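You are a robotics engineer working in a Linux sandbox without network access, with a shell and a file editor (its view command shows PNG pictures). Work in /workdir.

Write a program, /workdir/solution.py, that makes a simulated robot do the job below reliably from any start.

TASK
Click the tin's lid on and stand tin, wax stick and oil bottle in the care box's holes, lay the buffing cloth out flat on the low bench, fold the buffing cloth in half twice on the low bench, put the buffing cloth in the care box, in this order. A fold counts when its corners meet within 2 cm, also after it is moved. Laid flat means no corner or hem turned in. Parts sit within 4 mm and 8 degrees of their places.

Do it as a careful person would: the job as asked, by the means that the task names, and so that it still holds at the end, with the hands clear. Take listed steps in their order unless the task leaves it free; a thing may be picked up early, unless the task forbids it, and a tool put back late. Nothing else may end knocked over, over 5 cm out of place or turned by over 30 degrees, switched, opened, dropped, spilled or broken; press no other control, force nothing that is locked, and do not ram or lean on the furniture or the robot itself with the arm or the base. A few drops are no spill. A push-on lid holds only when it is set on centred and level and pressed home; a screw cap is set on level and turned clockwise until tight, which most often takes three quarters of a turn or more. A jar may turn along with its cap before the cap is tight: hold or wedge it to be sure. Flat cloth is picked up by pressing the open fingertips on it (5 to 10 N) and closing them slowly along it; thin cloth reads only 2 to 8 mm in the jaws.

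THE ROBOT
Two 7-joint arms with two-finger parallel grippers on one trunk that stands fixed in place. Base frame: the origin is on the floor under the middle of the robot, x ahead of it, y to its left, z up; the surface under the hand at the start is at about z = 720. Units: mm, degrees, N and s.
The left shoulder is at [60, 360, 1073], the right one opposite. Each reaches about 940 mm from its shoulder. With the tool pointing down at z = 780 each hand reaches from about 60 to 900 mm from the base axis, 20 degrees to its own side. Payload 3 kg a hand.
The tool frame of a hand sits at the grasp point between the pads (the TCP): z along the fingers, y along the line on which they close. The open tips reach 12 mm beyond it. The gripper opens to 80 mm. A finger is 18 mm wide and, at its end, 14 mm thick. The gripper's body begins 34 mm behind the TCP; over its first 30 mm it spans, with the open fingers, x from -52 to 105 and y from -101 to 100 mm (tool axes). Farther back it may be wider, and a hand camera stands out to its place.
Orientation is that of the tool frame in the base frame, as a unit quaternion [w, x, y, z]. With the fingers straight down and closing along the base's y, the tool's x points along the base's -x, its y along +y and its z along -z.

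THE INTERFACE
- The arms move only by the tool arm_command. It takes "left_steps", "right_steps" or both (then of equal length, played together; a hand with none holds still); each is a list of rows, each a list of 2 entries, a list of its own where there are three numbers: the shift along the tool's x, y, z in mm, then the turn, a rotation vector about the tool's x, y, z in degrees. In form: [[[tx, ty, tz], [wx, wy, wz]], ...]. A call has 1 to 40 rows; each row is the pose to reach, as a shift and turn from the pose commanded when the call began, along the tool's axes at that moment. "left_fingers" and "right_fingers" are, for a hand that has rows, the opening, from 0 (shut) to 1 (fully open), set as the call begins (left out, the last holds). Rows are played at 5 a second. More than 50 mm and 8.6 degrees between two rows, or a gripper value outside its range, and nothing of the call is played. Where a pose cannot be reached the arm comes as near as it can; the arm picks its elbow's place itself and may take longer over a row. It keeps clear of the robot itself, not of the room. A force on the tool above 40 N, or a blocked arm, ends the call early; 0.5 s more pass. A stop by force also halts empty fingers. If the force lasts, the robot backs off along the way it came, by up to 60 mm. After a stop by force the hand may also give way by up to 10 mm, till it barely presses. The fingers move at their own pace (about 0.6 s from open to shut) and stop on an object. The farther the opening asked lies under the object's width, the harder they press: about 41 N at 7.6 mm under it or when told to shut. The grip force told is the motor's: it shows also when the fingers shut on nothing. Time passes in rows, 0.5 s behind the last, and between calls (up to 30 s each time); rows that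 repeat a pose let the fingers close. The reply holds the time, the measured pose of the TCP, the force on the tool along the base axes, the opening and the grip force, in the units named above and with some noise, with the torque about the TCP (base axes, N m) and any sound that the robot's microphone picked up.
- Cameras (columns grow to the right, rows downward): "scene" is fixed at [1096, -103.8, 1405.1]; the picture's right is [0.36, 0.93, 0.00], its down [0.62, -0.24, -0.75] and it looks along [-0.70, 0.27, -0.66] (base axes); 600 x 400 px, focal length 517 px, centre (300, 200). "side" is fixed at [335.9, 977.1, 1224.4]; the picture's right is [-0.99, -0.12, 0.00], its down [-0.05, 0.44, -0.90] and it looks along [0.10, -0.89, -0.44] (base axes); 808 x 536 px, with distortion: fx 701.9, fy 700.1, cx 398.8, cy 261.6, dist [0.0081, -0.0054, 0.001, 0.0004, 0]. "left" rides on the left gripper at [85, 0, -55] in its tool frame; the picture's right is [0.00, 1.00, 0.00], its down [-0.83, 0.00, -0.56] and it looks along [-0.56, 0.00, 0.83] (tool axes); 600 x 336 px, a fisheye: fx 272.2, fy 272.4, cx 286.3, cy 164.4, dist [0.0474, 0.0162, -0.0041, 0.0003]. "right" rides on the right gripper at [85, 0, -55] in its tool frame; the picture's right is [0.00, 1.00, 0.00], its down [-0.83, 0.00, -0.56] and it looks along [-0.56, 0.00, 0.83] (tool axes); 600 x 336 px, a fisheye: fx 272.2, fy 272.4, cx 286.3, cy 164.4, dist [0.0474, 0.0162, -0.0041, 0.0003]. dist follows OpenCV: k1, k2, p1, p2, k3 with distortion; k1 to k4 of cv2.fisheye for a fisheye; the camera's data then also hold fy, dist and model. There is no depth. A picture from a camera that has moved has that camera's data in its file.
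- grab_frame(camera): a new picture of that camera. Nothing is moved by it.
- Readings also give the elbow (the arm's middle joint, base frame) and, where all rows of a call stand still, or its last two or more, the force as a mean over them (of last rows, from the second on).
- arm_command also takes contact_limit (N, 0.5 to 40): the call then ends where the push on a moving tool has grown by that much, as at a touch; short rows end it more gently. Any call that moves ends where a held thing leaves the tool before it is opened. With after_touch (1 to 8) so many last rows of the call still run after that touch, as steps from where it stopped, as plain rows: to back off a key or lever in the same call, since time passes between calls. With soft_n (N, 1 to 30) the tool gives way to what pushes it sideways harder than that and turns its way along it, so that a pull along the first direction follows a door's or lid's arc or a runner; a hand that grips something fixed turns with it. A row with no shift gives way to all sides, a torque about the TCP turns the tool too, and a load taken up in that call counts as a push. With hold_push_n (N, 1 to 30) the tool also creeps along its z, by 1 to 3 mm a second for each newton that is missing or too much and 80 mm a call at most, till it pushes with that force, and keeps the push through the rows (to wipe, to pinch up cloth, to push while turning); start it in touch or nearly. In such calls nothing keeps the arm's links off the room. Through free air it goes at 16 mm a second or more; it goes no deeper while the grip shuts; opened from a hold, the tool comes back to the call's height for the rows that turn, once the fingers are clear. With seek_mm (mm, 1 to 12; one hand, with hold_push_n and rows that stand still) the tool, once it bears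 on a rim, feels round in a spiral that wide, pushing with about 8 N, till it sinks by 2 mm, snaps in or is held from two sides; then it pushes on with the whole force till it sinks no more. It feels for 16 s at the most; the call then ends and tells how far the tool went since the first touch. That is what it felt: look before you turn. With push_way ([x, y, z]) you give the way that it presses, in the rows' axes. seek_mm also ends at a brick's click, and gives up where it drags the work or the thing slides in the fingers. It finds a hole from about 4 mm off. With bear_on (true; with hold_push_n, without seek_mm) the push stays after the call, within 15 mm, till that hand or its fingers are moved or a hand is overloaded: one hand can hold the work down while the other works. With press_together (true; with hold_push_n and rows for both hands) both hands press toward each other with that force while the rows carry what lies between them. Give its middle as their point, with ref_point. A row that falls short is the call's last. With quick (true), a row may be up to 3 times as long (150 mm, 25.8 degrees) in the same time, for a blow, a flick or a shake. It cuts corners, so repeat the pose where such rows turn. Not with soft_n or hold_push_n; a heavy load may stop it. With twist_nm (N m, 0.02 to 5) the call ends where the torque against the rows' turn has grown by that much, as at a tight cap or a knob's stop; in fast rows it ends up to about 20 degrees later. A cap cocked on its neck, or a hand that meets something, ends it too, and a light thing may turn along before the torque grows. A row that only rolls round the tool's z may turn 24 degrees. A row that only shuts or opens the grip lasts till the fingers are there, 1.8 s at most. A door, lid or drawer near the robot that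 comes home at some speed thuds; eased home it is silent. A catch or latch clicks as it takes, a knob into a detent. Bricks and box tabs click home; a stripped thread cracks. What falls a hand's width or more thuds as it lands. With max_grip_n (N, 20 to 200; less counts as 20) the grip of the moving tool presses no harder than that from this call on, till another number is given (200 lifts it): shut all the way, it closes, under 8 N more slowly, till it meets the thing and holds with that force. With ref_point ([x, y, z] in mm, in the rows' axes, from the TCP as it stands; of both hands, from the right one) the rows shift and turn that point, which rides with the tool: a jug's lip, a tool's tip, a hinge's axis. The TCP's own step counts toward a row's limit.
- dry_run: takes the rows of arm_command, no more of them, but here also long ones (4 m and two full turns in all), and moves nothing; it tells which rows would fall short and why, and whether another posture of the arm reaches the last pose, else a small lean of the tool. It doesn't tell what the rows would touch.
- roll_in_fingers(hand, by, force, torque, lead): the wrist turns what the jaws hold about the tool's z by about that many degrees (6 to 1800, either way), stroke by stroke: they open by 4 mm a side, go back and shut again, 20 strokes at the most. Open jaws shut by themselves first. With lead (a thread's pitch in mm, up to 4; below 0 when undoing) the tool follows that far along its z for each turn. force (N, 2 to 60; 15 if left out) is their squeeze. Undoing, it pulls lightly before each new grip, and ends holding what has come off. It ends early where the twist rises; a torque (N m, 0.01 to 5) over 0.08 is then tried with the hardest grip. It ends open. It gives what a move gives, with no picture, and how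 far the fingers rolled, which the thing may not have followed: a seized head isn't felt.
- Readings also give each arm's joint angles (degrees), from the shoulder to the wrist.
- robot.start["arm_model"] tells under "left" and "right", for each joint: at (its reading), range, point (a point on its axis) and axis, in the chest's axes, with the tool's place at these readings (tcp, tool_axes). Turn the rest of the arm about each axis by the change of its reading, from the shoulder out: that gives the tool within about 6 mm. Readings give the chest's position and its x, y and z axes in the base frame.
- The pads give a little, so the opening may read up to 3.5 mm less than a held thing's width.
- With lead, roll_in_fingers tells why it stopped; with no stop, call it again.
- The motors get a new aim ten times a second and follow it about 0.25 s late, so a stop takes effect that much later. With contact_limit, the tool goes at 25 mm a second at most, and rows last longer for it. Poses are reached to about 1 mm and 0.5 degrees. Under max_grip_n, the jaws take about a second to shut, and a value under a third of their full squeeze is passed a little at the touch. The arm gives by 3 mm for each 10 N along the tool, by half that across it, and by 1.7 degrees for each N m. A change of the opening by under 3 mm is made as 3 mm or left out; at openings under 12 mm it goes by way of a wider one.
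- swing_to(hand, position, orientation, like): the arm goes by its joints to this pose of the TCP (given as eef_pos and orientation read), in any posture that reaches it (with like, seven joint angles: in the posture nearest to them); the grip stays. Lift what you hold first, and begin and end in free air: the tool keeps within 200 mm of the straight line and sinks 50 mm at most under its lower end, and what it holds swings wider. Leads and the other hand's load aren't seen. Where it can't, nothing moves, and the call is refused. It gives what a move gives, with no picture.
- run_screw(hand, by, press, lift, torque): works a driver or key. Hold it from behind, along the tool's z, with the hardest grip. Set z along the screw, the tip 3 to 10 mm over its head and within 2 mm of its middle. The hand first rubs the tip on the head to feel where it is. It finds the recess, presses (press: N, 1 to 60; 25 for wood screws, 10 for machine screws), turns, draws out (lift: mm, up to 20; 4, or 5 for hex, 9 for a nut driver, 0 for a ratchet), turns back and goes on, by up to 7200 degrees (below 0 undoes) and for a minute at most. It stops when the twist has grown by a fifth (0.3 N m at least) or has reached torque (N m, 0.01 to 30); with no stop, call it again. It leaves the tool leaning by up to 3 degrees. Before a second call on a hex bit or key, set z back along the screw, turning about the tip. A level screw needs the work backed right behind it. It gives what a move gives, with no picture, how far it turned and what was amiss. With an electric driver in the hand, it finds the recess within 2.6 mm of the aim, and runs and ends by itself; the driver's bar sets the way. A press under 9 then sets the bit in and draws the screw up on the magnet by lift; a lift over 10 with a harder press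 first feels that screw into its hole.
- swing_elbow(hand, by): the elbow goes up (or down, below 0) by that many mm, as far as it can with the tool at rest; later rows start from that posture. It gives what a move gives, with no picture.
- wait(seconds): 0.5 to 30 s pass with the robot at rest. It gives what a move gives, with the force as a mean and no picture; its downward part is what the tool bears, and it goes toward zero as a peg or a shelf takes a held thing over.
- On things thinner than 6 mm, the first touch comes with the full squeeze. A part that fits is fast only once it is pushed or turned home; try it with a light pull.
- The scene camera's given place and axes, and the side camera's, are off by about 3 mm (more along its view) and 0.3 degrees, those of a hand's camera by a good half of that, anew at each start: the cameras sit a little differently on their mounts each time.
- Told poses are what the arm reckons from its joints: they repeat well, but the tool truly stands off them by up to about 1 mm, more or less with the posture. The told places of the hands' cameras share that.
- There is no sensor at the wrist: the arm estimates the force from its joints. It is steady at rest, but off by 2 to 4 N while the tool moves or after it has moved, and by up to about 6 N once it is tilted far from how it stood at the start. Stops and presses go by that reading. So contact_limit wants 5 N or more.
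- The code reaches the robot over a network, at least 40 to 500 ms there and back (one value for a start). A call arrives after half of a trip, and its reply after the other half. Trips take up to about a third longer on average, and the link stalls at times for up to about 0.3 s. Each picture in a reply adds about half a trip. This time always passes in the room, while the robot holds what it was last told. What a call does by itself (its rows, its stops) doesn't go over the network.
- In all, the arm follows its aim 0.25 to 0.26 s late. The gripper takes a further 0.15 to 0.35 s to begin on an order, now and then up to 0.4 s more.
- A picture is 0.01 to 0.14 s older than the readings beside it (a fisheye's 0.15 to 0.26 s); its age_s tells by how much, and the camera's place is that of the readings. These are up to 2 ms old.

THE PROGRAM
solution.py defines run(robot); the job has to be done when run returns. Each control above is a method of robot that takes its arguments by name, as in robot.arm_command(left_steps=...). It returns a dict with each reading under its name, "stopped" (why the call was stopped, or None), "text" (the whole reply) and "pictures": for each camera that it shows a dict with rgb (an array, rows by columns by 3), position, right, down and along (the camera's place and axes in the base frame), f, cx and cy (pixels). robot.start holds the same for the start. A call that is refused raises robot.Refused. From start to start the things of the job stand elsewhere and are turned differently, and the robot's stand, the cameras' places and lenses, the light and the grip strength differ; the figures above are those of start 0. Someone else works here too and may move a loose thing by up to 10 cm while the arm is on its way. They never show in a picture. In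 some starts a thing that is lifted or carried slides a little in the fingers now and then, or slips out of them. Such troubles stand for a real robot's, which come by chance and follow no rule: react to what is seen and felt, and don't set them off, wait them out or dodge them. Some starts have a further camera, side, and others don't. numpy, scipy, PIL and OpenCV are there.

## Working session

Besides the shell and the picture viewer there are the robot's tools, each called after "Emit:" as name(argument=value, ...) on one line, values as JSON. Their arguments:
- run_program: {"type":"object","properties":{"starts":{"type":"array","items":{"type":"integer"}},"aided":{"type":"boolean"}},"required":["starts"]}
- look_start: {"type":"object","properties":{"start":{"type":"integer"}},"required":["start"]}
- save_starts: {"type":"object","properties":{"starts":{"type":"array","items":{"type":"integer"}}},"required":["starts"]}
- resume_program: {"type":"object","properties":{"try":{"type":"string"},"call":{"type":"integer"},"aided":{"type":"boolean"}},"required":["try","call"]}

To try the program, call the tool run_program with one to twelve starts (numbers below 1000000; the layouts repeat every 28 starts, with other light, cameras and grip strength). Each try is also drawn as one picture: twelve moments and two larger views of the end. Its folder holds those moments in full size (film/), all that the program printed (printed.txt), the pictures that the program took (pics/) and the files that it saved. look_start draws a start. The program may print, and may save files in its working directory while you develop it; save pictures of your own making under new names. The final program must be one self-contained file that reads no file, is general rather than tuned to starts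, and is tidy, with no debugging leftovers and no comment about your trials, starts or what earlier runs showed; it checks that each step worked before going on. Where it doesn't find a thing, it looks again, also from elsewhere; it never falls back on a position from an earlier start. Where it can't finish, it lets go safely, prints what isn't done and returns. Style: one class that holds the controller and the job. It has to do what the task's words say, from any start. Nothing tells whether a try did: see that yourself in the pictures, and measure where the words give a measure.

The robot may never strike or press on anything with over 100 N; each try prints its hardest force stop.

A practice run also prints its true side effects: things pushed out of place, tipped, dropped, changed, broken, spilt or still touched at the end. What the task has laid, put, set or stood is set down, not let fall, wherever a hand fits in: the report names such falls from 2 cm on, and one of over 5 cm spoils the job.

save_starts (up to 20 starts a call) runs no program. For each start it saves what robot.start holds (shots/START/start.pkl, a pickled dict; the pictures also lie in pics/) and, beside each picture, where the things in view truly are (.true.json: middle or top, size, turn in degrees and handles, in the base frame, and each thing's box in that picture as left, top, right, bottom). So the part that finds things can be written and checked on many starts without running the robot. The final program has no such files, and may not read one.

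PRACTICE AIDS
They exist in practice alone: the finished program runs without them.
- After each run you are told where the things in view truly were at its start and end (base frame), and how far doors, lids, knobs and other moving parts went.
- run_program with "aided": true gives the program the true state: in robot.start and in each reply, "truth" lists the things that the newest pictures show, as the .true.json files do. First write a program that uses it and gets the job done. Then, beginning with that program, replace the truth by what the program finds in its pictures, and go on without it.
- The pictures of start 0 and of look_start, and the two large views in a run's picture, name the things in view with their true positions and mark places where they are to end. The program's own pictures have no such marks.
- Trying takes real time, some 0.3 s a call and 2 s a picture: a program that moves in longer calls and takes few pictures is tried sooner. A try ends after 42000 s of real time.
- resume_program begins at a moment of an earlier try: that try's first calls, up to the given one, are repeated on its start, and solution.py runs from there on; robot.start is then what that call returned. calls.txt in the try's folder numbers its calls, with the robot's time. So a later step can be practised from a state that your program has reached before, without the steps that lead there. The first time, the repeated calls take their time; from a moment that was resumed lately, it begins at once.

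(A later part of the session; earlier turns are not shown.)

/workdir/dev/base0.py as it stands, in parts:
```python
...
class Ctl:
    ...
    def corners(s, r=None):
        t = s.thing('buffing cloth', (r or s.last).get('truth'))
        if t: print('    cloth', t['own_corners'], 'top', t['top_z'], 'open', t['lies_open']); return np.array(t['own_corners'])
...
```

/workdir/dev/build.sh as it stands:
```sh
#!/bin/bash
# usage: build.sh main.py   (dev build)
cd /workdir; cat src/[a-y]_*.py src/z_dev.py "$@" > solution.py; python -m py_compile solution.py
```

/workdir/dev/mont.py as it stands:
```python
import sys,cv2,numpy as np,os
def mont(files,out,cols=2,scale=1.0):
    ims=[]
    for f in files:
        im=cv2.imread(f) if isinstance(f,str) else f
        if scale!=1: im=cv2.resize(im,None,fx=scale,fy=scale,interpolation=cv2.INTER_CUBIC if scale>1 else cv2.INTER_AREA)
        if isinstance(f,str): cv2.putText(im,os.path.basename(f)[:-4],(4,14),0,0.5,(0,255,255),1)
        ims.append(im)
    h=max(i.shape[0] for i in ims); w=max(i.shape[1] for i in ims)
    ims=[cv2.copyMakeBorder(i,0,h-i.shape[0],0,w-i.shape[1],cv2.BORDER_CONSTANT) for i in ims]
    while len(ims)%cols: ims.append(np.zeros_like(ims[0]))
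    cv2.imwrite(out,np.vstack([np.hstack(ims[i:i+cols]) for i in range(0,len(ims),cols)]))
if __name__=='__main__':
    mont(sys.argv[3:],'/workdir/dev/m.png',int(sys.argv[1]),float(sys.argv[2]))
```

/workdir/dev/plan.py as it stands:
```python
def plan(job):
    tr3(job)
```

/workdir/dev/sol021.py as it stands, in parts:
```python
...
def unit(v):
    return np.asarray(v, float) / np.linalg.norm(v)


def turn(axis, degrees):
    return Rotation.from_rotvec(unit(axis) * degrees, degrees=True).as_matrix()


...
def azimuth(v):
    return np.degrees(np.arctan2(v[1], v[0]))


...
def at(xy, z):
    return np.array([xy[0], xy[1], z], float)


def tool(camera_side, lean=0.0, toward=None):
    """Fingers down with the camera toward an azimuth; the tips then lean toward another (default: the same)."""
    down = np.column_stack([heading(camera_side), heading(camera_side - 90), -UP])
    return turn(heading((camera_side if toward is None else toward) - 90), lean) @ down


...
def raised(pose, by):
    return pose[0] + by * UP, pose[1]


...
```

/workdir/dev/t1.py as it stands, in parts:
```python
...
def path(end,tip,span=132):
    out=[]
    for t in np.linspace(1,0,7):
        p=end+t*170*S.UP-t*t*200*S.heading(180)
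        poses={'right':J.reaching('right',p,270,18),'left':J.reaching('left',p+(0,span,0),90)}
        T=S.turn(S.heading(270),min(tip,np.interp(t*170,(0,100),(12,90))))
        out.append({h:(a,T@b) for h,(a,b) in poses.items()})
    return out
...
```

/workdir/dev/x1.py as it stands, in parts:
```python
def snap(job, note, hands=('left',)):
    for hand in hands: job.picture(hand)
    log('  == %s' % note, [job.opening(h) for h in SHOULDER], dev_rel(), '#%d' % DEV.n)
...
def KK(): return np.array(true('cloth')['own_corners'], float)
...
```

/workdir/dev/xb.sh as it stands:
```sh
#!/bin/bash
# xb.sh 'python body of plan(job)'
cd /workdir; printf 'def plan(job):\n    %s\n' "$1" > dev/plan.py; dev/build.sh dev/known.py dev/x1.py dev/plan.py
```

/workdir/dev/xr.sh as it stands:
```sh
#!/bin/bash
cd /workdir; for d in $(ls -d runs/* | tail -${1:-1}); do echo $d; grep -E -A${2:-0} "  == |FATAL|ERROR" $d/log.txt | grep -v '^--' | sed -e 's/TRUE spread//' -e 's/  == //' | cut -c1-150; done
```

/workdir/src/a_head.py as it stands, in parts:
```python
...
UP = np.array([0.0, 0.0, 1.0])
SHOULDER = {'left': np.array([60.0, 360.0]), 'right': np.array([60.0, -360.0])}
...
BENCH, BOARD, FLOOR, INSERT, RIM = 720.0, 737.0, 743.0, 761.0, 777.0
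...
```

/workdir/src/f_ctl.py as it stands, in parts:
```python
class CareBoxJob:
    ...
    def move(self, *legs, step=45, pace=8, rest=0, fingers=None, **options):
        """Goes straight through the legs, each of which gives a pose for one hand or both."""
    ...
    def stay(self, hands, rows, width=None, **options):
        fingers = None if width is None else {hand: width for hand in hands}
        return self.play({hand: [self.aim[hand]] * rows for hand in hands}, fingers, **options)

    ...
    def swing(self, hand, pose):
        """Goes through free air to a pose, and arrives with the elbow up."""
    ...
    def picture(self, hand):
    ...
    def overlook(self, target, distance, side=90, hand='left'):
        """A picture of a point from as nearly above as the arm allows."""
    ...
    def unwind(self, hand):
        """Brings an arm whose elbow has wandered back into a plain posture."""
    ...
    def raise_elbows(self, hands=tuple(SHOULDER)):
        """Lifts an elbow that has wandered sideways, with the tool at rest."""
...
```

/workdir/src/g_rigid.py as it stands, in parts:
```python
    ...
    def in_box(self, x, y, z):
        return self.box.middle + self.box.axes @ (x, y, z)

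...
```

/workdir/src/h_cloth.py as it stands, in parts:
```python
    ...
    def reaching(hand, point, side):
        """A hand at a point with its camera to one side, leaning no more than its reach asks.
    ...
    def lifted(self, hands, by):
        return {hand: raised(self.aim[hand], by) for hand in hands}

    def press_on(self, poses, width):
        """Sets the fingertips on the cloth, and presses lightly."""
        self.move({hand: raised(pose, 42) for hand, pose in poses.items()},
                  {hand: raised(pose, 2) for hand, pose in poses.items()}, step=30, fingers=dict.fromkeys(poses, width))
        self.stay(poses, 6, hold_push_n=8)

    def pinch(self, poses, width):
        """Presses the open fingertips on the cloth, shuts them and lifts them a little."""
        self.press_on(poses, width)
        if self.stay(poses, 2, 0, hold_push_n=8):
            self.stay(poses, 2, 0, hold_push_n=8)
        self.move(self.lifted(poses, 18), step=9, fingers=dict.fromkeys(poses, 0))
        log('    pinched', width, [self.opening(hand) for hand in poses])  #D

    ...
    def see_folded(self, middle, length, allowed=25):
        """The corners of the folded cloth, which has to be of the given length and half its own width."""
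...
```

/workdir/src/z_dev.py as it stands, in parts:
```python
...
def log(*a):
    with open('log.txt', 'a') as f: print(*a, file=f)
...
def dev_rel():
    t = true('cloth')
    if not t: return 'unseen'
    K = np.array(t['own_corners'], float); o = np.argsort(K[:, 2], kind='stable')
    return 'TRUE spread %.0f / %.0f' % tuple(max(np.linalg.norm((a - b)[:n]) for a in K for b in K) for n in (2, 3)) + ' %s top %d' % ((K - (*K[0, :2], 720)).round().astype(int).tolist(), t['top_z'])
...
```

```bash
cd /workdir && dev/xr.sh && python dev/show.py raw 4 0.75 $(ls runs/065_start213/p*.pkl | tail -8)
```

```text
runs/065_start213
folded 175 [176. 178. 168. 177.] stray 6  13 / 14 [[0, 0, 5], [-9, -7, 7], [-9, -10, 1], [-3, 0, 3]] top 739
edge [625. 296. 728.] [[708, 298, 725], [699, 291, 727], [699, 288, 721], [705, 298, 723]]
pressed [3.6, 3.7, 4.5, 4.6] [-4.9, 0.4, 16.6] [0.2, -0.03, -0.17]
shut [5.0, 24.1]  17 / 17 [[0, 0, 6], [-16, -6, 9], [-10, -4, 1], [-4, 0, 3]] top 768 #12
lifted [5.0, 24.1]  22 / 27 [[0, 0, 57], [-20, 8, 66], [-9, -5, 47], [-1, -3, 50]] top 845 #14
hanging [5.0, 24.1]  23 / 28 [[0, 0, 195], [17, 16, 208], [1, 8, 188], [0, 2, 190]] top 988 #17
down [5.0, 24.1]  71 / 71 [[0, 0, 24], [21, 17, 24], [-50, 12, 24], [-37, 10, 24]] top 787 #19
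open [29.9, 24.1]  93 / 93 [[0, 0, 24], [36, 17, 25], [-57, 11, 24], [-39, 12, 24]] top 778 #22
open [53.6, 24.1]  100 / 100 [[0, 0, 24], [30, 17, 25], [-70, 10, 24], [-50, 12, 24]] top 780 #24
open [75.6, 24.1]  100 / 100 [[0, 0, 24], [23, 17, 24], [-77, 9, 24], [-57, 10, 24]] top 780 #26
in box  104 / 104 [[0, 0, 24], [27, 19, 25], [-77, 9, 24], [-57, 10, 24]] top 778 [[38, -134, 744], [65, -115, 745], [-38, -125, 744], [-18, -124, 744
```

View /workdir/dev/m.png

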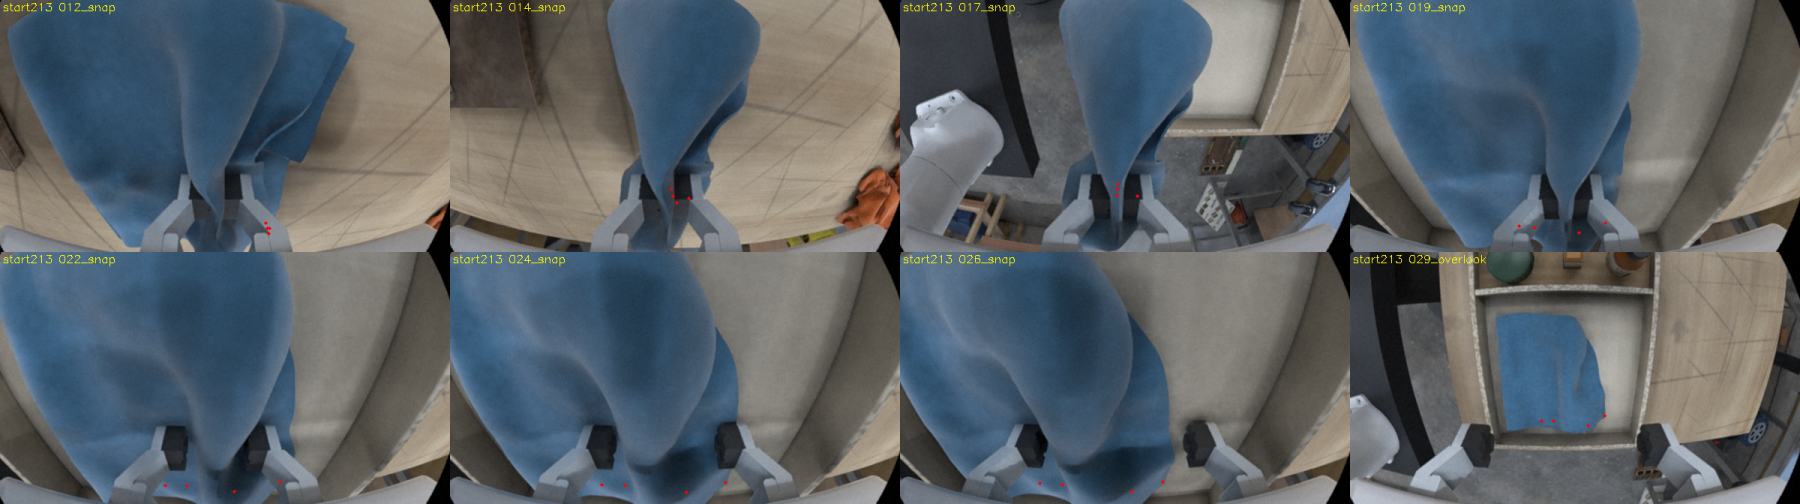

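```bash
cd /workdir && sed -n 30,42p src/h_cloth.py && sed -n 124,141p src/h_cloth.py | grep -v '#D' && grep -n -A9 "^def tool\|^def taut" src/*.py | cut -d- -f3- | cut -c1-170 && sed -n 50,64p dev/x1.py && grep -n -A4 "def in_box" src/*.py | cut -c1-160
```

```text
    @staticmethod
    def reaching(hand, point, side):
        """A hand at a point with its camera to one side, leaning no more than its reach asks.
        Low down it leans only so that both fingertips stay level."""
        toward = azimuth(point[:2] - SHOULDER[hand]) + (180 if extension(hand, (point, tool(side))) < 400 else 0)
        level = toward + wrap(side - toward, 180)
        toward = level + wrap(toward - level) * np.clip((point[2] - 765) / 60, 0, 1)
        for lean in range(0, 25 if point[2] < 765 else 80, 2):
            pose = point, tool(side, lean, toward)
            if (228 if point[2] < RIM else 255) < extension(hand, pose) < 703:
                break
        return pose

    def lay(self, end, way, path, span, along=90, first=()):
        """Lets the hanging cloth down so that it trails flat behind the hands, which go toward an azimuth
        till the right one is at the given end."""
        legs = []
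        for above, before in path:
            point = end + above * UP - before * heading(way)
            inward = heading(way) * np.sign((SHOULDER['right'] - point[:2]) @ heading(way)[:2])
            reach = np.interp(point[2], (760, 850, 950), (835, 885, 912))
            back = next((d for d in range(0, 400, 3)
                         if np.linalg.norm((point + d * inward)[:2] - SHOULDER['right']) < reach), 0)
            legs.append(self.line(point + back * inward, span, along))
        self.raise_elbows(['left'])
        self.move(*first, legs[0], step=35, rest=2)
        if not all(self.holds_cloth(hand) for hand in SHOULDER):
            raise RuntimeError('the cloth has slipped out')
        self.raise_elbows()
        self.move(*legs[1:], step=25)

src/c_geom.py:31:def tool(camera_side, lean=0.0, toward=None):
    """Fingers down with the camera toward an azimuth; the tips then lean toward another (default: the same)."""
    down = np.column_stack([heading(camera_side), heading(camera_side - 90), -UP])
    return turn(heading((camera_side if toward is None else toward) - 90), lean) @ down


def project(picture, points):
    """Pixels (column, row) of points in a hand camera's fisheye picture."""
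    axes = np.array([picture['right'], picture['down'], picture['along']], np.float32)
    c = (points - picture['position']).astype(np.float32) @ axes.T

src/e_sheet.py:79:def taut(hang, travel):
    """The way down that keeps a hanging cloth taut, level at first and steep at last: height over the end, distance to it."""
    return [(t * (hang + 15), t * t * travel) for t in np.linspace(1, 0, 7)]


def lowest_sight(picture):
    """The line of sight to the lowest tip of the hanging cloth."""
    pixels = largest_patch(evidence(picture, 'cloth') > 0)
    matrix = np.array([[picture['f'], 0, picture['cx']], [0, picture['fy'], picture['cy']], [0, 0, 1]])
    flat = cv2.fisheye.undistortPoints(pixels[None].astype(float), matrix, np.array(picture['dist'], float))[0]
def spine(job, corners, W=48, N=8, nose=-4, drift=1, roll=0, left=17, right=9, steep=1.06, how='sweep'):
    log('  == spine', W, N, nose, drift, roll, left, right, steep, how)
    hems = job.side_hems(corners[:2]); job.look_at_hems(hems, 4); onward = hems['left'][1]
    poses = {h: job.hem_pose(h, hem, W / 2 + nose, {'left': left, 'right': right}[h], BENCH + 22, 4) for h, hem in hems.items()}
    poses = {h: (p, turn(np.cross(onward, UP), roll) @ a) for h, (p, a) in poses.items()}
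    xpinch(job, poses, W, N, drift * onward if drift else None)
    snap(job, 'grip', SHOULDER)
    end, span = xlay(job, 175 - W - max(nose, 0), W / 2, steep)
    if how == 'sweep': sweep(job, 180, W / 2 + 15)
    else:
        job.stay(SHOULDER, 4, hold_push_n=6); poses = dict(job.aim)
        for opening in (*np.arange(18, W - 3, 10), W):
            job.move({h: (at(p + (6 - opening) / 2 * heading(0), job.aim[h][0][2]), a) for h, (p, a) in poses.items()}, rest=1, fingers=dict.fromkeys(poses, float(opening)), hold_push_n=6)
        job.move(job.lifted(SHOULDER, 70), step=20)
    return xsee(job, end, span)
src/g_rigid.py:4:    def in_box(self, x, y, z):
src/g_rigid.py-5-        return self.box.middle + self.box.axes @ (x, y, z)
src/g_rigid.py-6-
src/g_rigid.py-7-    def seat(self, name):
src/g_rigid.py-8-        return self.in_box(*HOLES[name][:2], FLOOR + height(name) / 2)
```

```bash
cd /workdir && cat >> dev/x1.py <<'EOF'
def pair(job, middle, span, way, roll=0):
    out = {}
    for hand, s in (('left', 1), ('right', -1)):
        p, a = job.reaching(hand, middle + s * span / 2 * np.cross(UP, way) + 12 * UP, azimuth(way) + 90 * s)
        a = turn(np.cross(way, UP), roll) @ a
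        out[hand] = middle + s * span / 2 * np.cross(UP, way) - 12 * a[:, 2], a
    return out
def tr4(job, W=40, beside=5, roll=4, N=8, left=20, right=14, xe=-58, path=((185, 209), (137, 209), (117, 158), (87, 108), (54, 68), (27, 28), (9, 6), (0, 0))):
    job.picture('left'); corners = job.see_folded(at(KK().mean(0) - (80, 80, 0), BENCH + 8), 175, 60)
    along = unit(corners[1] - corners[0]); way = np.cross(along, UP)
    a, b = corners[0] + right * along, corners[1] - left * along
    span = np.linalg.norm(b - a); middle = at((a + b) / 2 + (W / 2 - beside) * way, BENCH + 10)
    log('  == spine', corners.round().tolist(), span, KK().astype(int).tolist())
    job.unwind('left'); job.move({'left': (at(corners[1] + 60 * along, 900), tool(90))})
    job.swing('right', raised(pair(job, middle, span + 80, way)['right'], 130))
    job.move({h: raised(p, 80) for h, p in pair(job, middle, span, way).items()}, fingers=dict.fromkeys(SHOULDER, W), rest=1)
    job.raise_elbows(); snap(job, 'above', SHOULDER)
    job.pinch(pair(job, middle, span, way, roll), W); snap(job, 'shut', SHOULDER)
    job.move(*(pair(job, middle + d * way + h * UP, span, way) for d, h in ((15, 35), (70, 110), (110, 200))), step=20, rest=2); snap(job, 'lifted', SHOULDER)
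    if KK()[:, 2].min() < 724: return
    way = job.box.axes[:, 0]; end = job.in_box(xe, -39 + (left - right) / -2, FLOOR + 8)
    legs = [pair(job, end + h * UP + d * way, span, way) for h, d in path]
    job.move(pair(job, at(middle + 110 * way, 1000), span, way), pair(job, at(end + path[0][1] * way, 1000), span, way), legs[0], step=35, rest=2); snap(job, 'hanging', SHOULDER)
    job.move(*legs[1:4], step=20, rest=1); snap(job, 'comb')
    job.move(*legs[4:], step=20, rest=1); snap(job, 'down')
    job.stay(SHOULDER, 2, 30); job.move(job.lifted(SHOULDER, 100), step=20)
    job.swing('right', (at(SHOULDER['right'] + (300, -330), 1100), tool(180)))
    job.overlook(job.in_box(0, -40, FLOOR), 300); log('  == in box', dev_rel(), (KK() - job.box.middle).astype(int).tolist())
EOF
python - <<'EOF'
import numpy as np
from scipy.spatial.transform import Rotation
way=np.array([1.,0,0]); ax=np.cross(way,[0,0,1.]); R=Rotation.from_rotvec(ax*np.radians(4)).as_matrix()
print(R@np.array([0,0,-1.]), R@np.array([-20,0,0.]))
EOF
grep -n -A3 "^def turn" src/*.py | cut -c1-150; dev/xb.sh 'tr4(job)'
```

```text
[ 0.06975647  0.         -0.99756405] [-19.95128101   0.          -1.39512947]
src/c_geom.py:7:def turn(axis, degrees):
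src/c_geom.py-8-    return Rotation.from_rotvec(unit(axis) * degrees, degrees=True).as_matrix()
src/c_geom.py-9-
src/c_geom.py-10-
```

Emit:
resume_program(try="039_start213", call=222, aided=true)

```text
start 213: the program ran to its end; ended at 407 s after 31 calls; force stops 0; side effects: none; picture: runs/066_start213/film.png
truly, at the start (base frame, mm): polish tin middle [407.0, 68.0, 754.0], turned -90.0 degrees; wax stick middle [545.0, 38.0, 768.0], turned -82.0 degrees; oil bottle middle [600.0, 38.0, 783.0], turned -90.0 degrees; polish lid middle [488.0, 38.0, 743.0], turned -90.0 degrees; buffing cloth middle [485.0, 270.0, 738.0], its own corners [[451.0, 365.0, 721.0], [489.0, 250.0, 721.0], [615.0, 134.0, 721.0], [400.0, 308.0, 721.0]], 27% lying open; low bench top [633.0, 240.0, 720.0], turned -90.0 degrees; care box top [500.0, -219.0, 743.0], turned -90.0 degrees; care box middle [500.0, -180.0, 757.0], turned -90.0 degrees; care kit board middle [500.0, -130.0, 735.0], turned -90.0 degrees; folded orange t-shirt middle [520.0, 711.0, 749.0], turned -89.0 degrees; folded orange t-shirt middle [526.0, 703.0, 729.0], turned -91.0 degrees
truly, at the end (base frame, mm): polish tin middle [434.0, -64.0, 760.0], turned 159.0 degrees; wax stick middle [510.0, -64.0, 774.0], turned -90.0 degrees; oil bottle middle [572.0, -64.0, 789.0], turned -90.0 degrees; polish lid middle [434.0, -64.0, 775.0], turned -106.0 degrees; buffing cloth middle [508.0, -219.0, 747.0], its own corners [[592.0, -130.0, 750.0], [581.0, -132.0, 750.0], [592.0, -140.0, 744.0], [596.0, -136.0, 747.0]], 25% lying open; low bench top [633.0, 240.0, 720.0], turned -90.0 degrees; care box top [500.0, -220.0, 743.0], turned -90.0 degrees; care box middle [500.0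, -181.0, 757.0], turned -90.0 degrees; care kit board middle [500.0, -130.0, 735.0], turned -90.0 degrees
truly, parts that move: first castor wheel turns from 0 (shut) to 360 (open) degrees: -0 at the start, -0 to -0 on the way, -0 at the end
```

```bash
cd /workdir && dev/xr.sh 1 3 && python dev/show.py raw 4 0.75 $(ls $(ls -d runs/* | tail -1)/p*.pkl | tail -12)
```

```text
runs/066_start213
folded 175 [175. 174. 168. 174.] stray 5  13 / 14 [[0, 0, 5], [-9, -7, 7], [-9, -10, 1], [-3, 0, 3]] top 739
spine [[539.0, 117.0, 728.0], [532.0, 292.0, 728.0], [706.0, 296.0, 728.0], [713.0, 128.0, 728.0]] 141.13994404475525 [[708, 298, 725], [699, 291, 727
  #4 l t=365.7 rt=9 n=1 swing at [ 565.  167. 1000.] err [ 0.3 -0.1  0.3] 0.2 F [-2. -1.  0.] op 79.9 J [3, 4, 18, 125, -1, 51, -8]  
  #5 l t=368.0 rt=12 n=8  at [530. 352. 900.] err [ 0.2  0.4 -0.4] 0.5 F [ 0. -1.  1.] op 79.9 J [-8, 4, 9, 143, -1, 33, -88]  
  #6 r t=369.7 rt=15 n=1 swing at [555.  92. 873.] err [0.  0.9 0.7] 0.2 F [ 1. -1.  0.] op 24.1 J [41, 35, 2, 99, -1, 46, -49]  
above [40.0, 40.0]  13 / 14 [[0, 0, 5], [-9, -7, 7], [-9, -10, 1], [-3, 0, 3]] top 739 #9
  #10 l t=373.3 rt=25 n=4  at [547. 272. 744.] err [0.1 0.2 0.1] 0.1 F [-1. -1.  2.] op 40.0 J [-2, 31, 8, 136, -28, 10, -56]  
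  #10 r t=373.3 rt=25 n=4  at [552. 130. 744.] err [-0.1 -1.   0. ] 0.1 F [-1. -1.  0.] op 40.0 J [45, 52, 0, 91, -5, 34, -43]  
  #11 l t=375.0 rt=37 n=6 hold_p at [547. 272. 736.] err [-0.  -0.  -7.8] 0.1 F [-1.  0.  3.] op 40.0 J [-1, 33, 7, 135, -28, 9, -56]  
shut [11.2, 6.8]  29 / 29 [[0, 0, 2], [-11, -7, 5], [13, -22, 1], [17, -13, 4]] top 752 #15
  #16 l t=383.4 rt=114 n=14  at [657. 278. 943.] err [-0.2  1.   1.4] 0.5 F [-2. -3.  1.] op 11.2 J [-45, 31, 58, 113, -33, 53, -58]  
  #16 r t=383.4 rt=114 n=14  at [663. 136. 942.] err [ 0.2  0.7 -0.5] 0.2 F [ 0.  1. -1.] op 6.8 J [38, 54, 4, 55, -3, 71, -52]  
  #17 picture left snap 
lifted [11.2, 6.8]  14 / 22 [[0, 0, 65], [1, -7, 80], [-8, -11, 60], [-4, -5, 60]] top 945 #18
  #19 l t=389.6 rt=160 n=20  at [ 652. -152.  949.] err [0.9 0.5 1.1] 0.3 F [-1. -1.  2.] op 11.2 J [11, 80, 85, 50, -79, 93, -29]  
  #19 r t=389.6 rt=160 n=20  at [ 651. -293.  949.] err [0.1 0.7 0.8] 0.4 F [-0. -0. -0.] op 6.8 J [11, 16, -5, 116, 2, 48, -85]  
  #20 picture left snap 
hanging [11.2, 6.8]  13 / 22 [[0, 0, 70], [0, -6, 85], [-7, -11, 65], [-3, -5, 65]] top 950 #21
  #22 l t=392.5 rt=186 n=10  at [ 552. -152.  851.] err [1.8 0.5 0.8] 0.3 F [-0. -1.  1.] op 11.2 J [-2, 82, 80, 82, -81, 81, -11]  
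  #22 r t=392.5 rt=186 n=10  at [ 550. -293.  851.] err [-0.3  0.8  1.3] 0.3 F [ 1. -1.  0.] op 6.8 J [14, 14, -6, 138, 3, 28, -84]  
  #23 picture left snap 
comb [11.2, 6.8]  16 / 24 [[0, 0, 13], [-3, -2, 26], [-8, -14, 6], [-2, -7, 6]] top 853 #23
  #24 l t=395.2 rt=217 n=10  at [ 444. -152.  763.] err [ 2.   0.6 -0.1] 0.3 F [-0.  0.  2.] op 11.2 J [-4, 82, 71, 99, -85, 70, 3]  
  #24 r t=395.2 rt=217 n=10  at [ 442. -292.  765.] err [-0.5  0.9  1.6] 0.4 F [ 0.  0. -0.] op 6.8 J [13, 19, -2, 155, 5, 6, -84]  
  #25 picture left snap 
down [11.2, 6.8]  15 / 16 [[0, 0, 29], [-11, -3, 30], [1, -11, 24], [4, -6, 27]] top 766 #25
  #26 l t=397.1 rt=236 n=2  at [ 444. -152.  763.] err [0.1 0.  0.1] 0.0 F [-0.  0.  2.] op 30.2 J [-4, 82, 71, 99, -85, 70, 3]  
  #26 r t=397.1 rt=236 n=2  at [ 442. -292.  765.] err [-0.4  0.9  1.7] 0.4 F [ 0. -1. -0.] op 29.9 J [13, 19, -2, 155, 5, 6, -84]  
  #27 l t=398.7 rt=244 n=5  at [ 445. -152.  863.] err [ 0.5 -0.3  0.2] 0.2 F [-0. -1. -0.] op 30.2 J [-7, 75, 79, 101, -77, 77, 2]  
in box  16 / 16 [[0, 0, 30], [-11, -2, 30], [0, -10, 24], [4, -6, 27]] top 765 [[91, 50, 750], [80, 48, 750], [91, 40, 744], [95, 44, 747]]
```

View /workdir/dev/m.png

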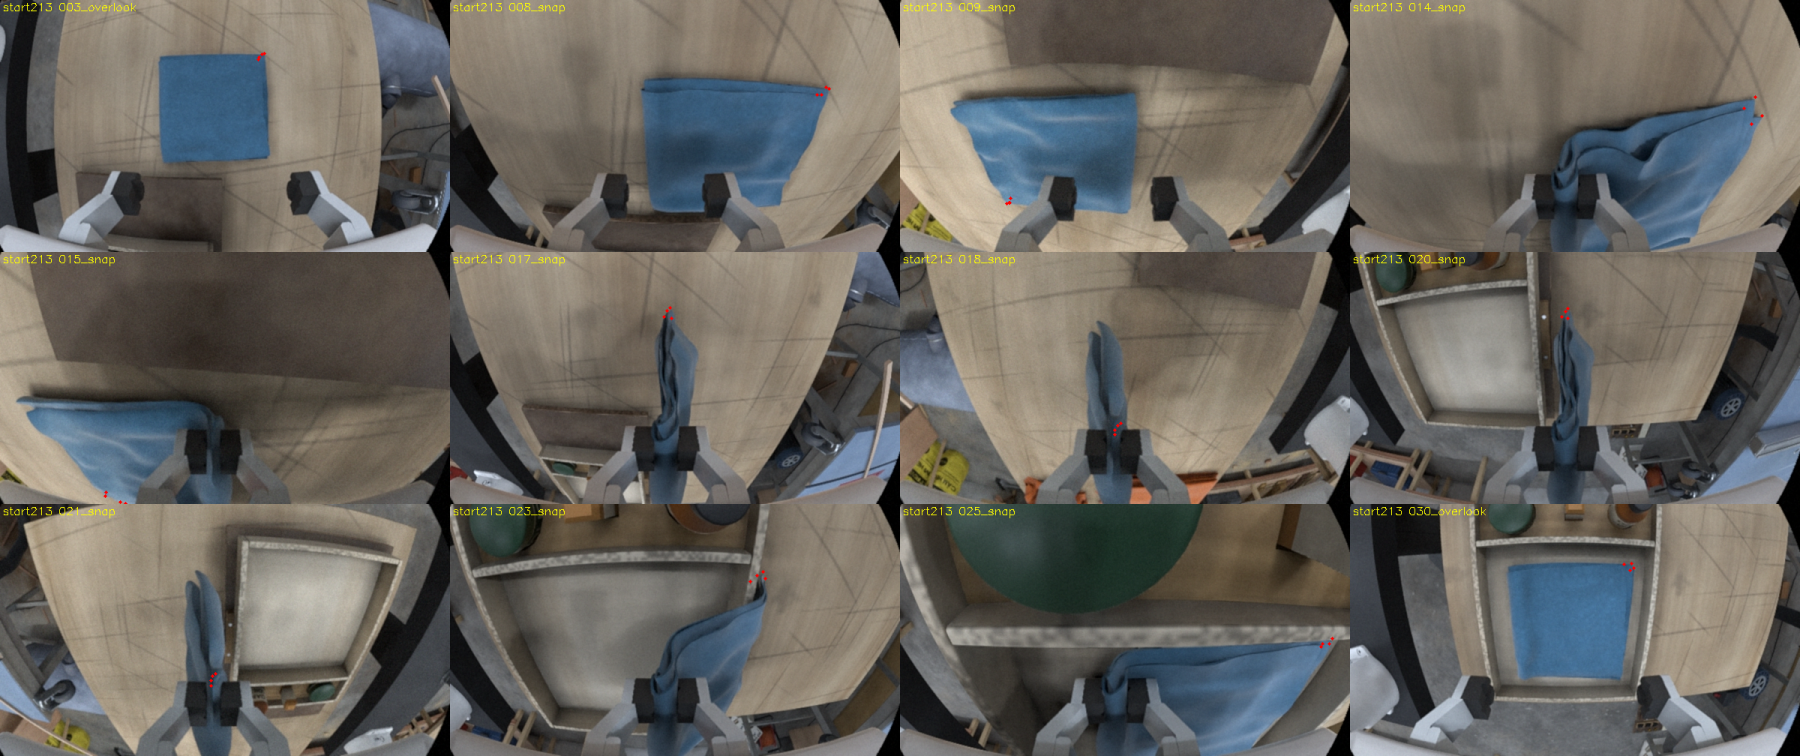

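```bash
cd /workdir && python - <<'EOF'
import re
s=open('dev/x1.py').read()
s=s.replace("left=20, right=14, xe=-58, path=((185","left=20, right=14, xe=-58, drift=0, path=((185")
s=s.replace("    job.pinch(pair(job, middle, span, way, roll), W); snap(job, 'shut', SHOULDER)\n","""    job.press_on(pair(job, middle, span, way, roll), W)
    job.move({h: (p + drift * way, a) for h, (p, a) in job.aim.items()}, step=10, rest=1, fingers=dict.fromkeys(SHOULDER, 0), hold_push_n=N)
    job.move(job.lifted(SHOULDER, 18), step=9, fingers=dict.fromkeys(SHOULDER, 0)); snap(job, 'shut', SHOULDER); middle = middle + drift * way
""")
open('dev/x1.py','w').write(s)
EOF
dev/xb.sh 'tr4(job, drift=17)'; grep -n "^def \|^class " dev/kin.py; grep -n -A8 "^def extension" src/*.py | cut -d- -f3- | cut -c1-170; sed -n 88,112p src/f_ctl.py | grep -v '#D'; sed -n 143,176p src/f_ctl.py | grep -v '#D'
```

```text
6:def rz(d): return Rot.from_euler('z', d, degrees=True).as_matrix()
7:def ry(d): return Rot.from_euler('y', d, degrees=True).as_matrix()
8:def rx(d): return Rot.from_euler('x', d, degrees=True).as_matrix()
9:def rod(a,t):
11:class Arm:
45:def frame(z,x):
src/c_geom2.py:17:def extension(hand, pose):
    """How far the wrist stands from the shoulder; the arm works well from about 230 to 710 mm."""
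    back = pose[0] - 207 * pose[1][:, 2] - at(SHOULDER[hand], 1073)
    along = back @ pose[1][:, 2]
    return np.hypot(along, np.linalg.norm(back - along * pose[1][:, 2]) - 88)


def at_ease(hand, pose):
    return 230 < extension(hand, pose) < 712 and abs(twist(hand, *pose)[1] - wrist_middle(hand, pose[0])) < 150
    def swing(self, hand, pose):
        """Goes through free air to a pose, and arrives with the elbow up."""
        reach = azimuth(pose[0][:2] - SHOULDER[hand])
        roll = twist(hand, *pose)[1] - 180 - reach
        sign = 1 if hand == 'right' else -1
        x, y, z, w = Rotation.from_matrix(pose[1]).as_quat().tolist()
        try:
            self.reading = self.robot.swing_to(hand=hand, position=pose[0].tolist(), orientation=[w, x, y, z],
                                               like=[float(sign * reach), 20, 0, 110, 0, 60, float(-sign * roll)])
        except self.robot.Refused as refusal:
            raise RuntimeError(str(refusal)) from refusal
        self.aim[hand] = self.pose(hand)
        if self.reading['stopped']:
            raise RuntimeError(self.reading['stopped'])

    def can_follow(self, hand, poses):
        if not all(at_ease(hand, pose) for pose in poses):
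            return False
        path = [self.aim[hand]]
        for pose in poses:
            path += between(hand, path[-1], pose, min(rows_needed(hand, path[-1], pose, 200, 40), 39 // len(poses)))
        reply = self.robot.dry_run(**{hand + '_steps': self.rows(hand, path[1:])})
        return not any('fall short' in key for key in reply)
    def rise(self, hand, z):
        position, axes = self.aim[hand]
        if position[2] < z - 1:
            away = position[:2] - SHOULDER[hand]
            clear = SHOULDER[hand] + unit(away) * np.clip(np.linalg.norm(away), 400, 720)
            self.move({hand: (at(position, min(z, max(position[2], 830))), axes)}, {hand: (at(clear, z), axes)})

    def park(self, hand):
        place = at(SHOULDER[hand] + (440, 0), 1100)
        if np.linalg.norm(self.aim[hand][0] - place) > 10:
            if not self.attempt(self.rise, hand, 950) and self.aim[hand][0][2] < 880:
                self.attempt(self.move, {hand: raised(self.aim[hand], 890 - self.aim[hand][0][2])})
            self.swing(hand, (place, tool(180)))

    def unwind(self, hand):
        """Brings an arm whose elbow has wandered back into a plain posture."""
        joints = self.reading[hand + '_joint angles']
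        if max(abs(joints[2]), abs(joints[4])) > 25:
            self.rise(hand, 950)
            position, axes = self.aim[hand]
            away = SHOULDER[hand] + 540 * unit(position[:2] - SHOULDER[hand])
            self.swing(hand, (at(away, 1000), tool(150 if hand == 'left' else 260)))

    def raise_elbows(self, hands=tuple(SHOULDER)):
        """Lifts an elbow that has wandered sideways, with the tool at rest."""
        for hand in hands:
            joints = self.reading[hand + '_joint angles']
            if abs(joints[1]) > 12 and abs(joints[2]) > 30:
                try:
                    self.reading = self.robot.swing_elbow(hand=hand, by=200)
                except self.robot.Refused:
                    continue
                self.aim[hand] = self.pose(hand)
```

Emit:
resume_program(try="039_start213", call=222, aided=true)

```text
start 213: the program ran to its end; ended at 405 s after 31 calls; force stops 0; side effects: none; picture: runs/067_start213/film.png
truly, at the start (base frame, mm): polish tin middle [407.0, 68.0, 754.0], turned -90.0 degrees; wax stick middle [545.0, 38.0, 768.0], turned -82.0 degrees; oil bottle middle [600.0, 38.0, 783.0], turned -90.0 degrees; polish lid middle [488.0, 38.0, 743.0], turned -90.0 degrees; buffing cloth middle [485.0, 270.0, 738.0], its own corners [[451.0, 365.0, 721.0], [489.0, 250.0, 721.0], [615.0, 134.0, 721.0], [400.0, 308.0, 721.0]], 27% lying open; low bench top [633.0, 240.0, 720.0], turned -90.0 degrees; care box top [500.0, -219.0, 743.0], turned -90.0 degrees; care box middle [500.0, -180.0, 757.0], turned -90.0 degrees; care kit board middle [500.0, -130.0, 735.0], turned -90.0 degrees; folded orange t-shirt middle [520.0, 711.0, 749.0], turned -89.0 degrees; folded orange t-shirt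 middle [526.0, 703.0, 729.0], turned -91.0 degrees
truly, at the end (base frame, mm): polish tin middle [434.0, -64.0, 760.0], turned 159.0 degrees; wax stick middle [510.0, -64.0, 774.0], turned -90.0 degrees; oil bottle middle [572.0, -64.0, 789.0], turned -90.0 degrees; polish lid middle [434.0, -64.0, 775.0], turned -106.0 degrees; buffing cloth middle [510.0, -220.0, 747.0], its own corners [[596.0, -133.0, 749.0], [581.0, -132.0, 749.0], [595.0, -141.0, 744.0], [596.0, -134.0, 748.0]], 25% lying open; low bench top [633.0, 240.0, 720.0], turned -90.0 degrees; care box top [500.0, -220.0, 743.0], turned -90.0 degrees; care box middle [500.0, -181.0, 757.0], turned -90.0 degrees; care kit board middle [500.0, -130.0, 735.0], turned -90.0 degrees
truly, parts that move: first castor wheel turns from 0 (shut) to 360 (open) degrees: -0 at the start, -0 to -0 on the way, -0 at the end
```

```bash
cd /workdir && dev/xr.sh && python dev/show.py raw 4 0.75 $(ls $(ls -d runs/* | tail -1)/p*.pkl | tail -9 | grep -v p009 | head -9 | sed -n '1,4p;7,9p')
```

```text
runs/067_start213
folded 175 [175. 174. 168. 174.] stray 5  13 / 14 [[0, 0, 5], [-9, -7, 7], [-9, -10, 1], [-3, 0, 3]] top 739
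spine [[539.0, 117.0, 728.0], [532.0, 292.0, 728.0], [706.0, 296.0, 728.0], [713.0, 128.0, 728.0]] 141.13994404475525 [[708, 298, 725], [699, 291, 727
above [40.0, 40.0]  13 / 14 [[0, 0, 5], [-9, -7, 7], [-9, -10, 1], [-3, 0, 3]] top 739 #9
shut [11.2, 6.5]  14 / 14 [[0, 0, 6], [-13, -4, 6], [-6, -11, 1], [-1, -1, 4]] top 753 #15
lifted [10.8, 6.5]  14 / 27 [[0, 0, 61], [0, -2, 80], [-12, -8, 57], [-7, 0, 60]] top 945 #18
hanging [11.2, 6.5]  13 / 27 [[0, 0, 67], [-2, 0, 86], [-10, -8, 62], [-6, 1, 66]] top 951 #21
comb [11.2, 6.5]  13 / 24 [[0, 0, 7], [-6, 3, 24], [-10, -9, 4], [-5, 0, 5]] top 854 #23
down [11.2, 6.5]  17 / 17 [[0, 0, 29], [-16, 2, 29], [-2, -7, 24], [-1, 0, 28]] top 767 #25
in box  17 / 17 [[0, 0, 29], [-15, 1, 29], [-1, -8, 24], [0, -1, 28]] top 764 [[95, 47, 749], [80, 48, 749], [94, 39, 744], [95, 46, 748]]
```

View /workdir/dev/m.png

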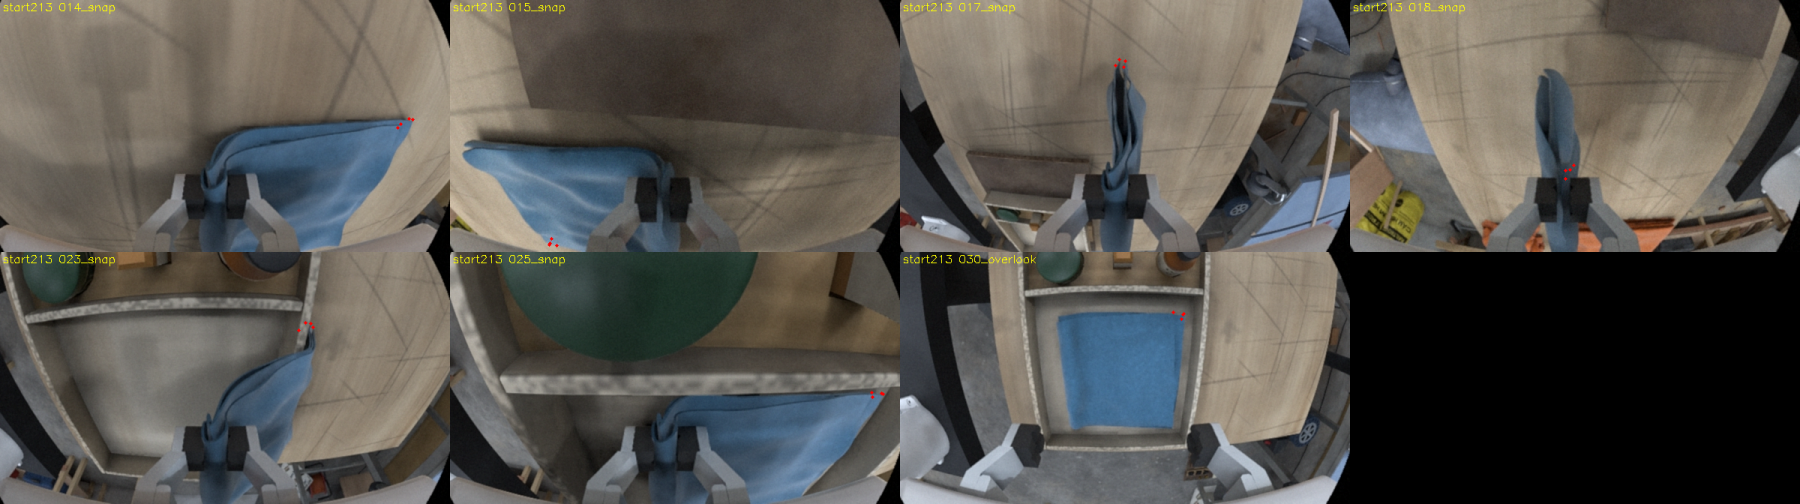

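```bash
cd /workdir && dev/xb.sh 'tr4(job, W=33, beside=4, roll=5, drift=15, xe=-60)'; sed -n 11,60p dev/kin.py | cut -c1-170
```

```text
class Arm:
    def __init__(s,h):
        m=d['arm_model'][h]; s.q0=np.array(m['at']); s.lim=np.array(m['range']); s.P=np.array(m['point']); s.A=np.array(m['axis']); s.A/=np.linalg.norm(s.A,axis=1)[:,None
        s.tcp=np.array(m['tcp']); s.R0=Rot.from_matrix(np.array(m['tool_axes']).T).as_matrix()
    def fk(s,q):
        R=np.eye(3); t=np.zeros(3); P=[];A=[]
        for i in range(7):
            p=R@s.P[i]+t; a=R@s.A[i]; P.append(p+CH);A.append(a)
            Q=rod(a,np.radians(q[i]-s.q0[i])); R=Q@R; t=Q@(t-p)+p
        return R@s.tcp+t+CH,R@s.R0,np.array(P),np.array(A)
    def ik(s,p,R,q,it=60,w=0.02):
        q=np.array(q,float)
        mid=s.lim.mean(1); half=(s.lim[:,1]-s.lim[:,0])/2
        for k in range(it):
            p0,R0,P,A=s.fk(q)
            e=np.r_[p-p0,200*Rot.from_matrix(R@R0.T).as_rotvec()]
            if k>3 and np.linalg.norm(e)<0.1: break
            J=np.vstack([np.cross(A,p0-P).T,200*A.T])
            u=(q-mid)/half
            W=np.diag(np.clip(1-u**8,0.01,1))
            Ji=W@J.T@np.linalg.inv(J@W@J.T+100*np.eye(6))
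            dq=Ji@e+(np.eye(7)-Ji@J)@(-w*u**5)*(k<it-15)
            dq*=min(1,0.2/max(np.abs(dq).max(),1e-9))
            q=np.clip(q+np.degrees(dq),s.lim[:,0],s.lim[:,1])
        p0,R0,P,A=s.fk(q)
        return q,np.linalg.norm(p-p0),np.degrees(Rot.from_matrix(R@R0.T).magnitude())
    def move(s,q,p,R,verbose=True,name=''):
        p=np.array(p,float); p0,R0,_,_=s.fk(q); rv=Rot.from_matrix(R0.T@R).as_rotvec()
        n=int(max(np.linalg.norm(p-p0)/40,np.degrees(np.linalg.norm(rv))/8))+1; worst=0; zmin=1e9
        for t in np.arange(1,n+1)/n:
            q,e,a=s.ik(p0+(p-p0)*t,R0@Rot.from_rotvec(rv*t).as_matrix(),q,it=25); worst=max(worst,e+a*3); zmin=min(zmin,s.fk(q)[2][3:,2].min())
        P=s.fk(q)[2]
        if verbose: print(name,'q',q.round().astype(int),'err %.1f %.1f worst %.1f'%(e,a,worst),'elbow',P[3].round(),'wrist',P[4].round(),'zmin %.0f'%zmin,'marg %.0f'%min
        return q
def frame(z,x):
    z=np.array(z,float); z/=np.linalg.norm(z); x=np.array(x,float); x-=z*(x@z); x/=np.linalg.norm(x)
    return np.column_stack([x,np.cross(z,x),z])
L=Arm('left');Rr=Arm('right')
if __name__=='__main__':
    print(L.fk([4.8, 29.5, 1.3, 139.5, -3.4, 10.8, 9.4])[0], Rr.fk([49.4, 20.5, 5.3, 124.8, -3.3, 34.8, 57.1])[0])
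    def hz(az,el=0): return [np.cos(np.radians(az))*np.cos(np.radians(el)),np.sin(np.radians(az))*np.cos(np.radians(el)),np.sin(np.radians(el))]
    for az in (30,45,60,90):
      for nm,x in (('camup',[0,0,1]),('camdown',[0,0,-1])):
        q=Rr.move(Rr.q0,[500,200,1000],frame(hz(az),x),name=f'R az{az} {nm}')
        q=Rr.move(q,[500,200,1450],frame(hz(az),x),name=f'   high')
    for az in (-10,-45,-60,-90):
      for nm,x in (('camup',[0,0,1]),('camdown',[0,0,-1])):
        q=L.move(L.q0,[600,100,1000],frame(hz(az),x),name=f'L az{az} {nm}')
```

Emit:
resume_program(try="039_start213", call=222, aided=true)

```text
start 213: the program ran to its end; ended at 409 s after 31 calls; force stops 0; side effects: none; picture: runs/068_start213/film.png
truly, at the start (base frame, mm): polish tin middle [407.0, 68.0, 754.0], turned -90.0 degrees; wax stick middle [545.0, 38.0, 768.0], turned -82.0 degrees; oil bottle middle [600.0, 38.0, 783.0], turned -90.0 degrees; polish lid middle [488.0, 38.0, 743.0], turned -90.0 degrees; buffing cloth middle [485.0, 270.0, 738.0], its own corners [[451.0, 365.0, 721.0], [489.0, 250.0, 721.0], [615.0, 134.0, 721.0], [400.0, 308.0, 721.0]], 27% lying open; low bench top [633.0, 240.0, 720.0], turned -90.0 degrees; care box top [500.0, -219.0, 743.0], turned -90.0 degrees; care box middle [500.0, -180.0, 757.0], turned -90.0 degrees; care kit board middle [500.0, -130.0, 735.0], turned -90.0 degrees; folded orange t-shirt middle [520.0, 711.0, 749.0], turned -89.0 degrees; folded orange t-shirt middle [526.0, 703.0, 729.0], turned -91.0 degrees
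truly, at the end (base frame, mm): polish tin middle [434.0, -64.0, 760.0], turned 159.0 degrees; wax stick middle [510.0, -64.0, 774.0], turned -90.0 degrees; oil bottle middle [572.0, -64.0, 789.0], turned -90.0 degrees; polish lid middle [434.0, -64.0, 775.0], turned -106.0 degrees; buffing cloth middle [517.0, -231.0, 748.0], its own corners [[611.0, -164.0, 768.0], [589.0, -142.0, 745.0], [611.0, -163.0, 748.0], [611.0, -169.0, 764.0]], 26% lying open; low bench top [633.0, 240.0, 720.0], turned -90.0 degrees; care box top [500.0, -220.0, 743.0], turned -90.0 degrees; care box middle [500.0, -181.0, 757.0], turned -90.0 degrees; care kit board middle [500.0, -130.0, 735.0], turned -90.0 degrees
truly, parts that move: first castor wheel turns from 0 (shut) to 360 (open) degrees: -0 at the start, -0 to -0 on the way, -0 at the end
```

```bash
cd /workdir && dev/xr.sh | tail -6
```

```text
shut [2.5, 7.6]  27 / 27 [[0, 0, 8], [-25, 10, 6], [-8, -7, 1], [-2, 1, 4]] top 751 #15
lifted [2.5, 7.6]  24 / 40 [[0, 0, 31], [-12, 21, 63], [-13, 11, 33], [-5, 8, 28]] top 941 #18
hanging [2.5, 7.6]  25 / 40 [[0, 0, 39], [-8, 24, 70], [-13, 11, 40], [-4, 8, 35]] top 950 #21
comb [2.5, 7.6]  38 / 41 [[0, 0, 1], [-27, 27, 15], [-31, 7, 1], [-15, 2, 1]] top 851 #23
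down [2.5, 7.6]  35 / 40 [[0, 0, 48], [-23, 22, 26], [0, 1, 28], [0, -5, 45]] top 768 #25
in box  35 / 40 [[0, 0, 48], [-22, 22, 25], [0, 1, 28], [0, -5, 44]] top 768 [[110, 16, 768], [88, 38, 745], [110, 17, 748], [110, 11, 764]]
```

```bash
cd /workdir && dev/xb.sh 'tr4(job, W=50, beside=5, roll=4, drift=22, xe=-52)'
```

```text
(no output)
```

Emit:
resume_program(try="039_start213", call=222, aided=true)

```text
start 213: the program ran to its end; ended at 391 s after 22 calls; force stops 0; side effects: care cloth is still touched; picture: runs/069_start213/film.png
truly, at the start (base frame, mm): polish tin middle [407.0, 68.0, 754.0], turned -90.0 degrees; wax stick middle [545.0, 38.0, 768.0], turned -82.0 degrees; oil bottle middle [600.0, 38.0, 783.0], turned -90.0 degrees; polish lid middle [488.0, 38.0, 743.0], turned -90.0 degrees; buffing cloth middle [485.0, 270.0, 738.0], its own corners [[451.0, 365.0, 721.0], [489.0, 250.0, 721.0], [615.0, 134.0, 721.0], [400.0, 308.0, 721.0]], 27% lying open; low bench top [633.0, 240.0, 720.0], turned -90.0 degrees; care box top [500.0, -219.0, 743.0], turned -90.0 degrees; care box middle [500.0, -180.0, 757.0], turned -90.0 degrees; care kit board middle [500.0, -130.0, 735.0], turned -90.0 degrees; folded orange t-shirt middle [520.0, 711.0, 749.0], turned -89.0 degrees; folded orange t-shirt middle [526.0, 703.0, 729.0], turned -91.0 degrees
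truly, at the end (base frame, mm): polish tin middle [434.0, -64.0, 760.0], turned 159.0 degrees; wax stick middle [510.0, -64.0, 774.0], turned -90.0 degrees; oil bottle middle [572.0, -64.0, 789.0], turned -90.0 degrees; polish lid middle [434.0, -64.0, 775.0], turned -106.0 degrees; buffing cloth middle [661.0, -220.0, 828.0], its own corners [[672.0, -140.0, 745.0], [670.0, -143.0, 762.0], [658.0, -139.0, 742.0], [662.0, -132.0, 743.0]], 6% lying open; low bench top [633.0, 240.0, 720.0], turned -90.0 degrees; care box top [500.0, -220.0, 743.0], turned -90.0 degrees; care box middle [500.0, -181.0, 757.0], turned -90.0 degrees; care kit board middle [500.0, -130.0, 735.0], turned -90.0 degrees
truly, parts that move: first castor wheel turns from 0 (shut) to 360 (open) degrees: -0 at the start, -0 to -0 on the way, -0 at the end
```

```bash
cd /workdir && dev/xr.sh | tail -6 && python dev/show.py raw 4 0.75 $(ls $(ls -d runs/* | tail -1)/p*.pkl | tail -9 | sed -n '1,4p;7,9p')
```

```text
spine [[539.0, 117.0, 728.0], [532.0, 292.0, 728.0], [706.0, 296.0, 728.0], [713.0, 128.0, 728.0]] 141.13994404475525 [[708, 298, 725], [699, 291, 727
above [50.0, 50.0]  13 / 14 [[0, 0, 5], [-9, -7, 7], [-9, -10, 1], [-3, 0, 3]] top 739 #9
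shut [11.2, 7.6]  16 / 16 [[0, 0, 7], [-15, -4, 7], [-9, -7, 1], [-4, 3, 5]] top 755 #15
lifted [11.2, 7.2]  15 / 25 [[0, 0, 62], [-1, -6, 79], [-15, 0, 59], [-10, 6, 59]] top 947 #18
hanging [11.2, 7.2]  14 / 24 [[0, 0, 66], [-2, -4, 83], [-14, 1, 63], [-9, 7, 63]] top 954 #21
FATAL 8, in tr4
```

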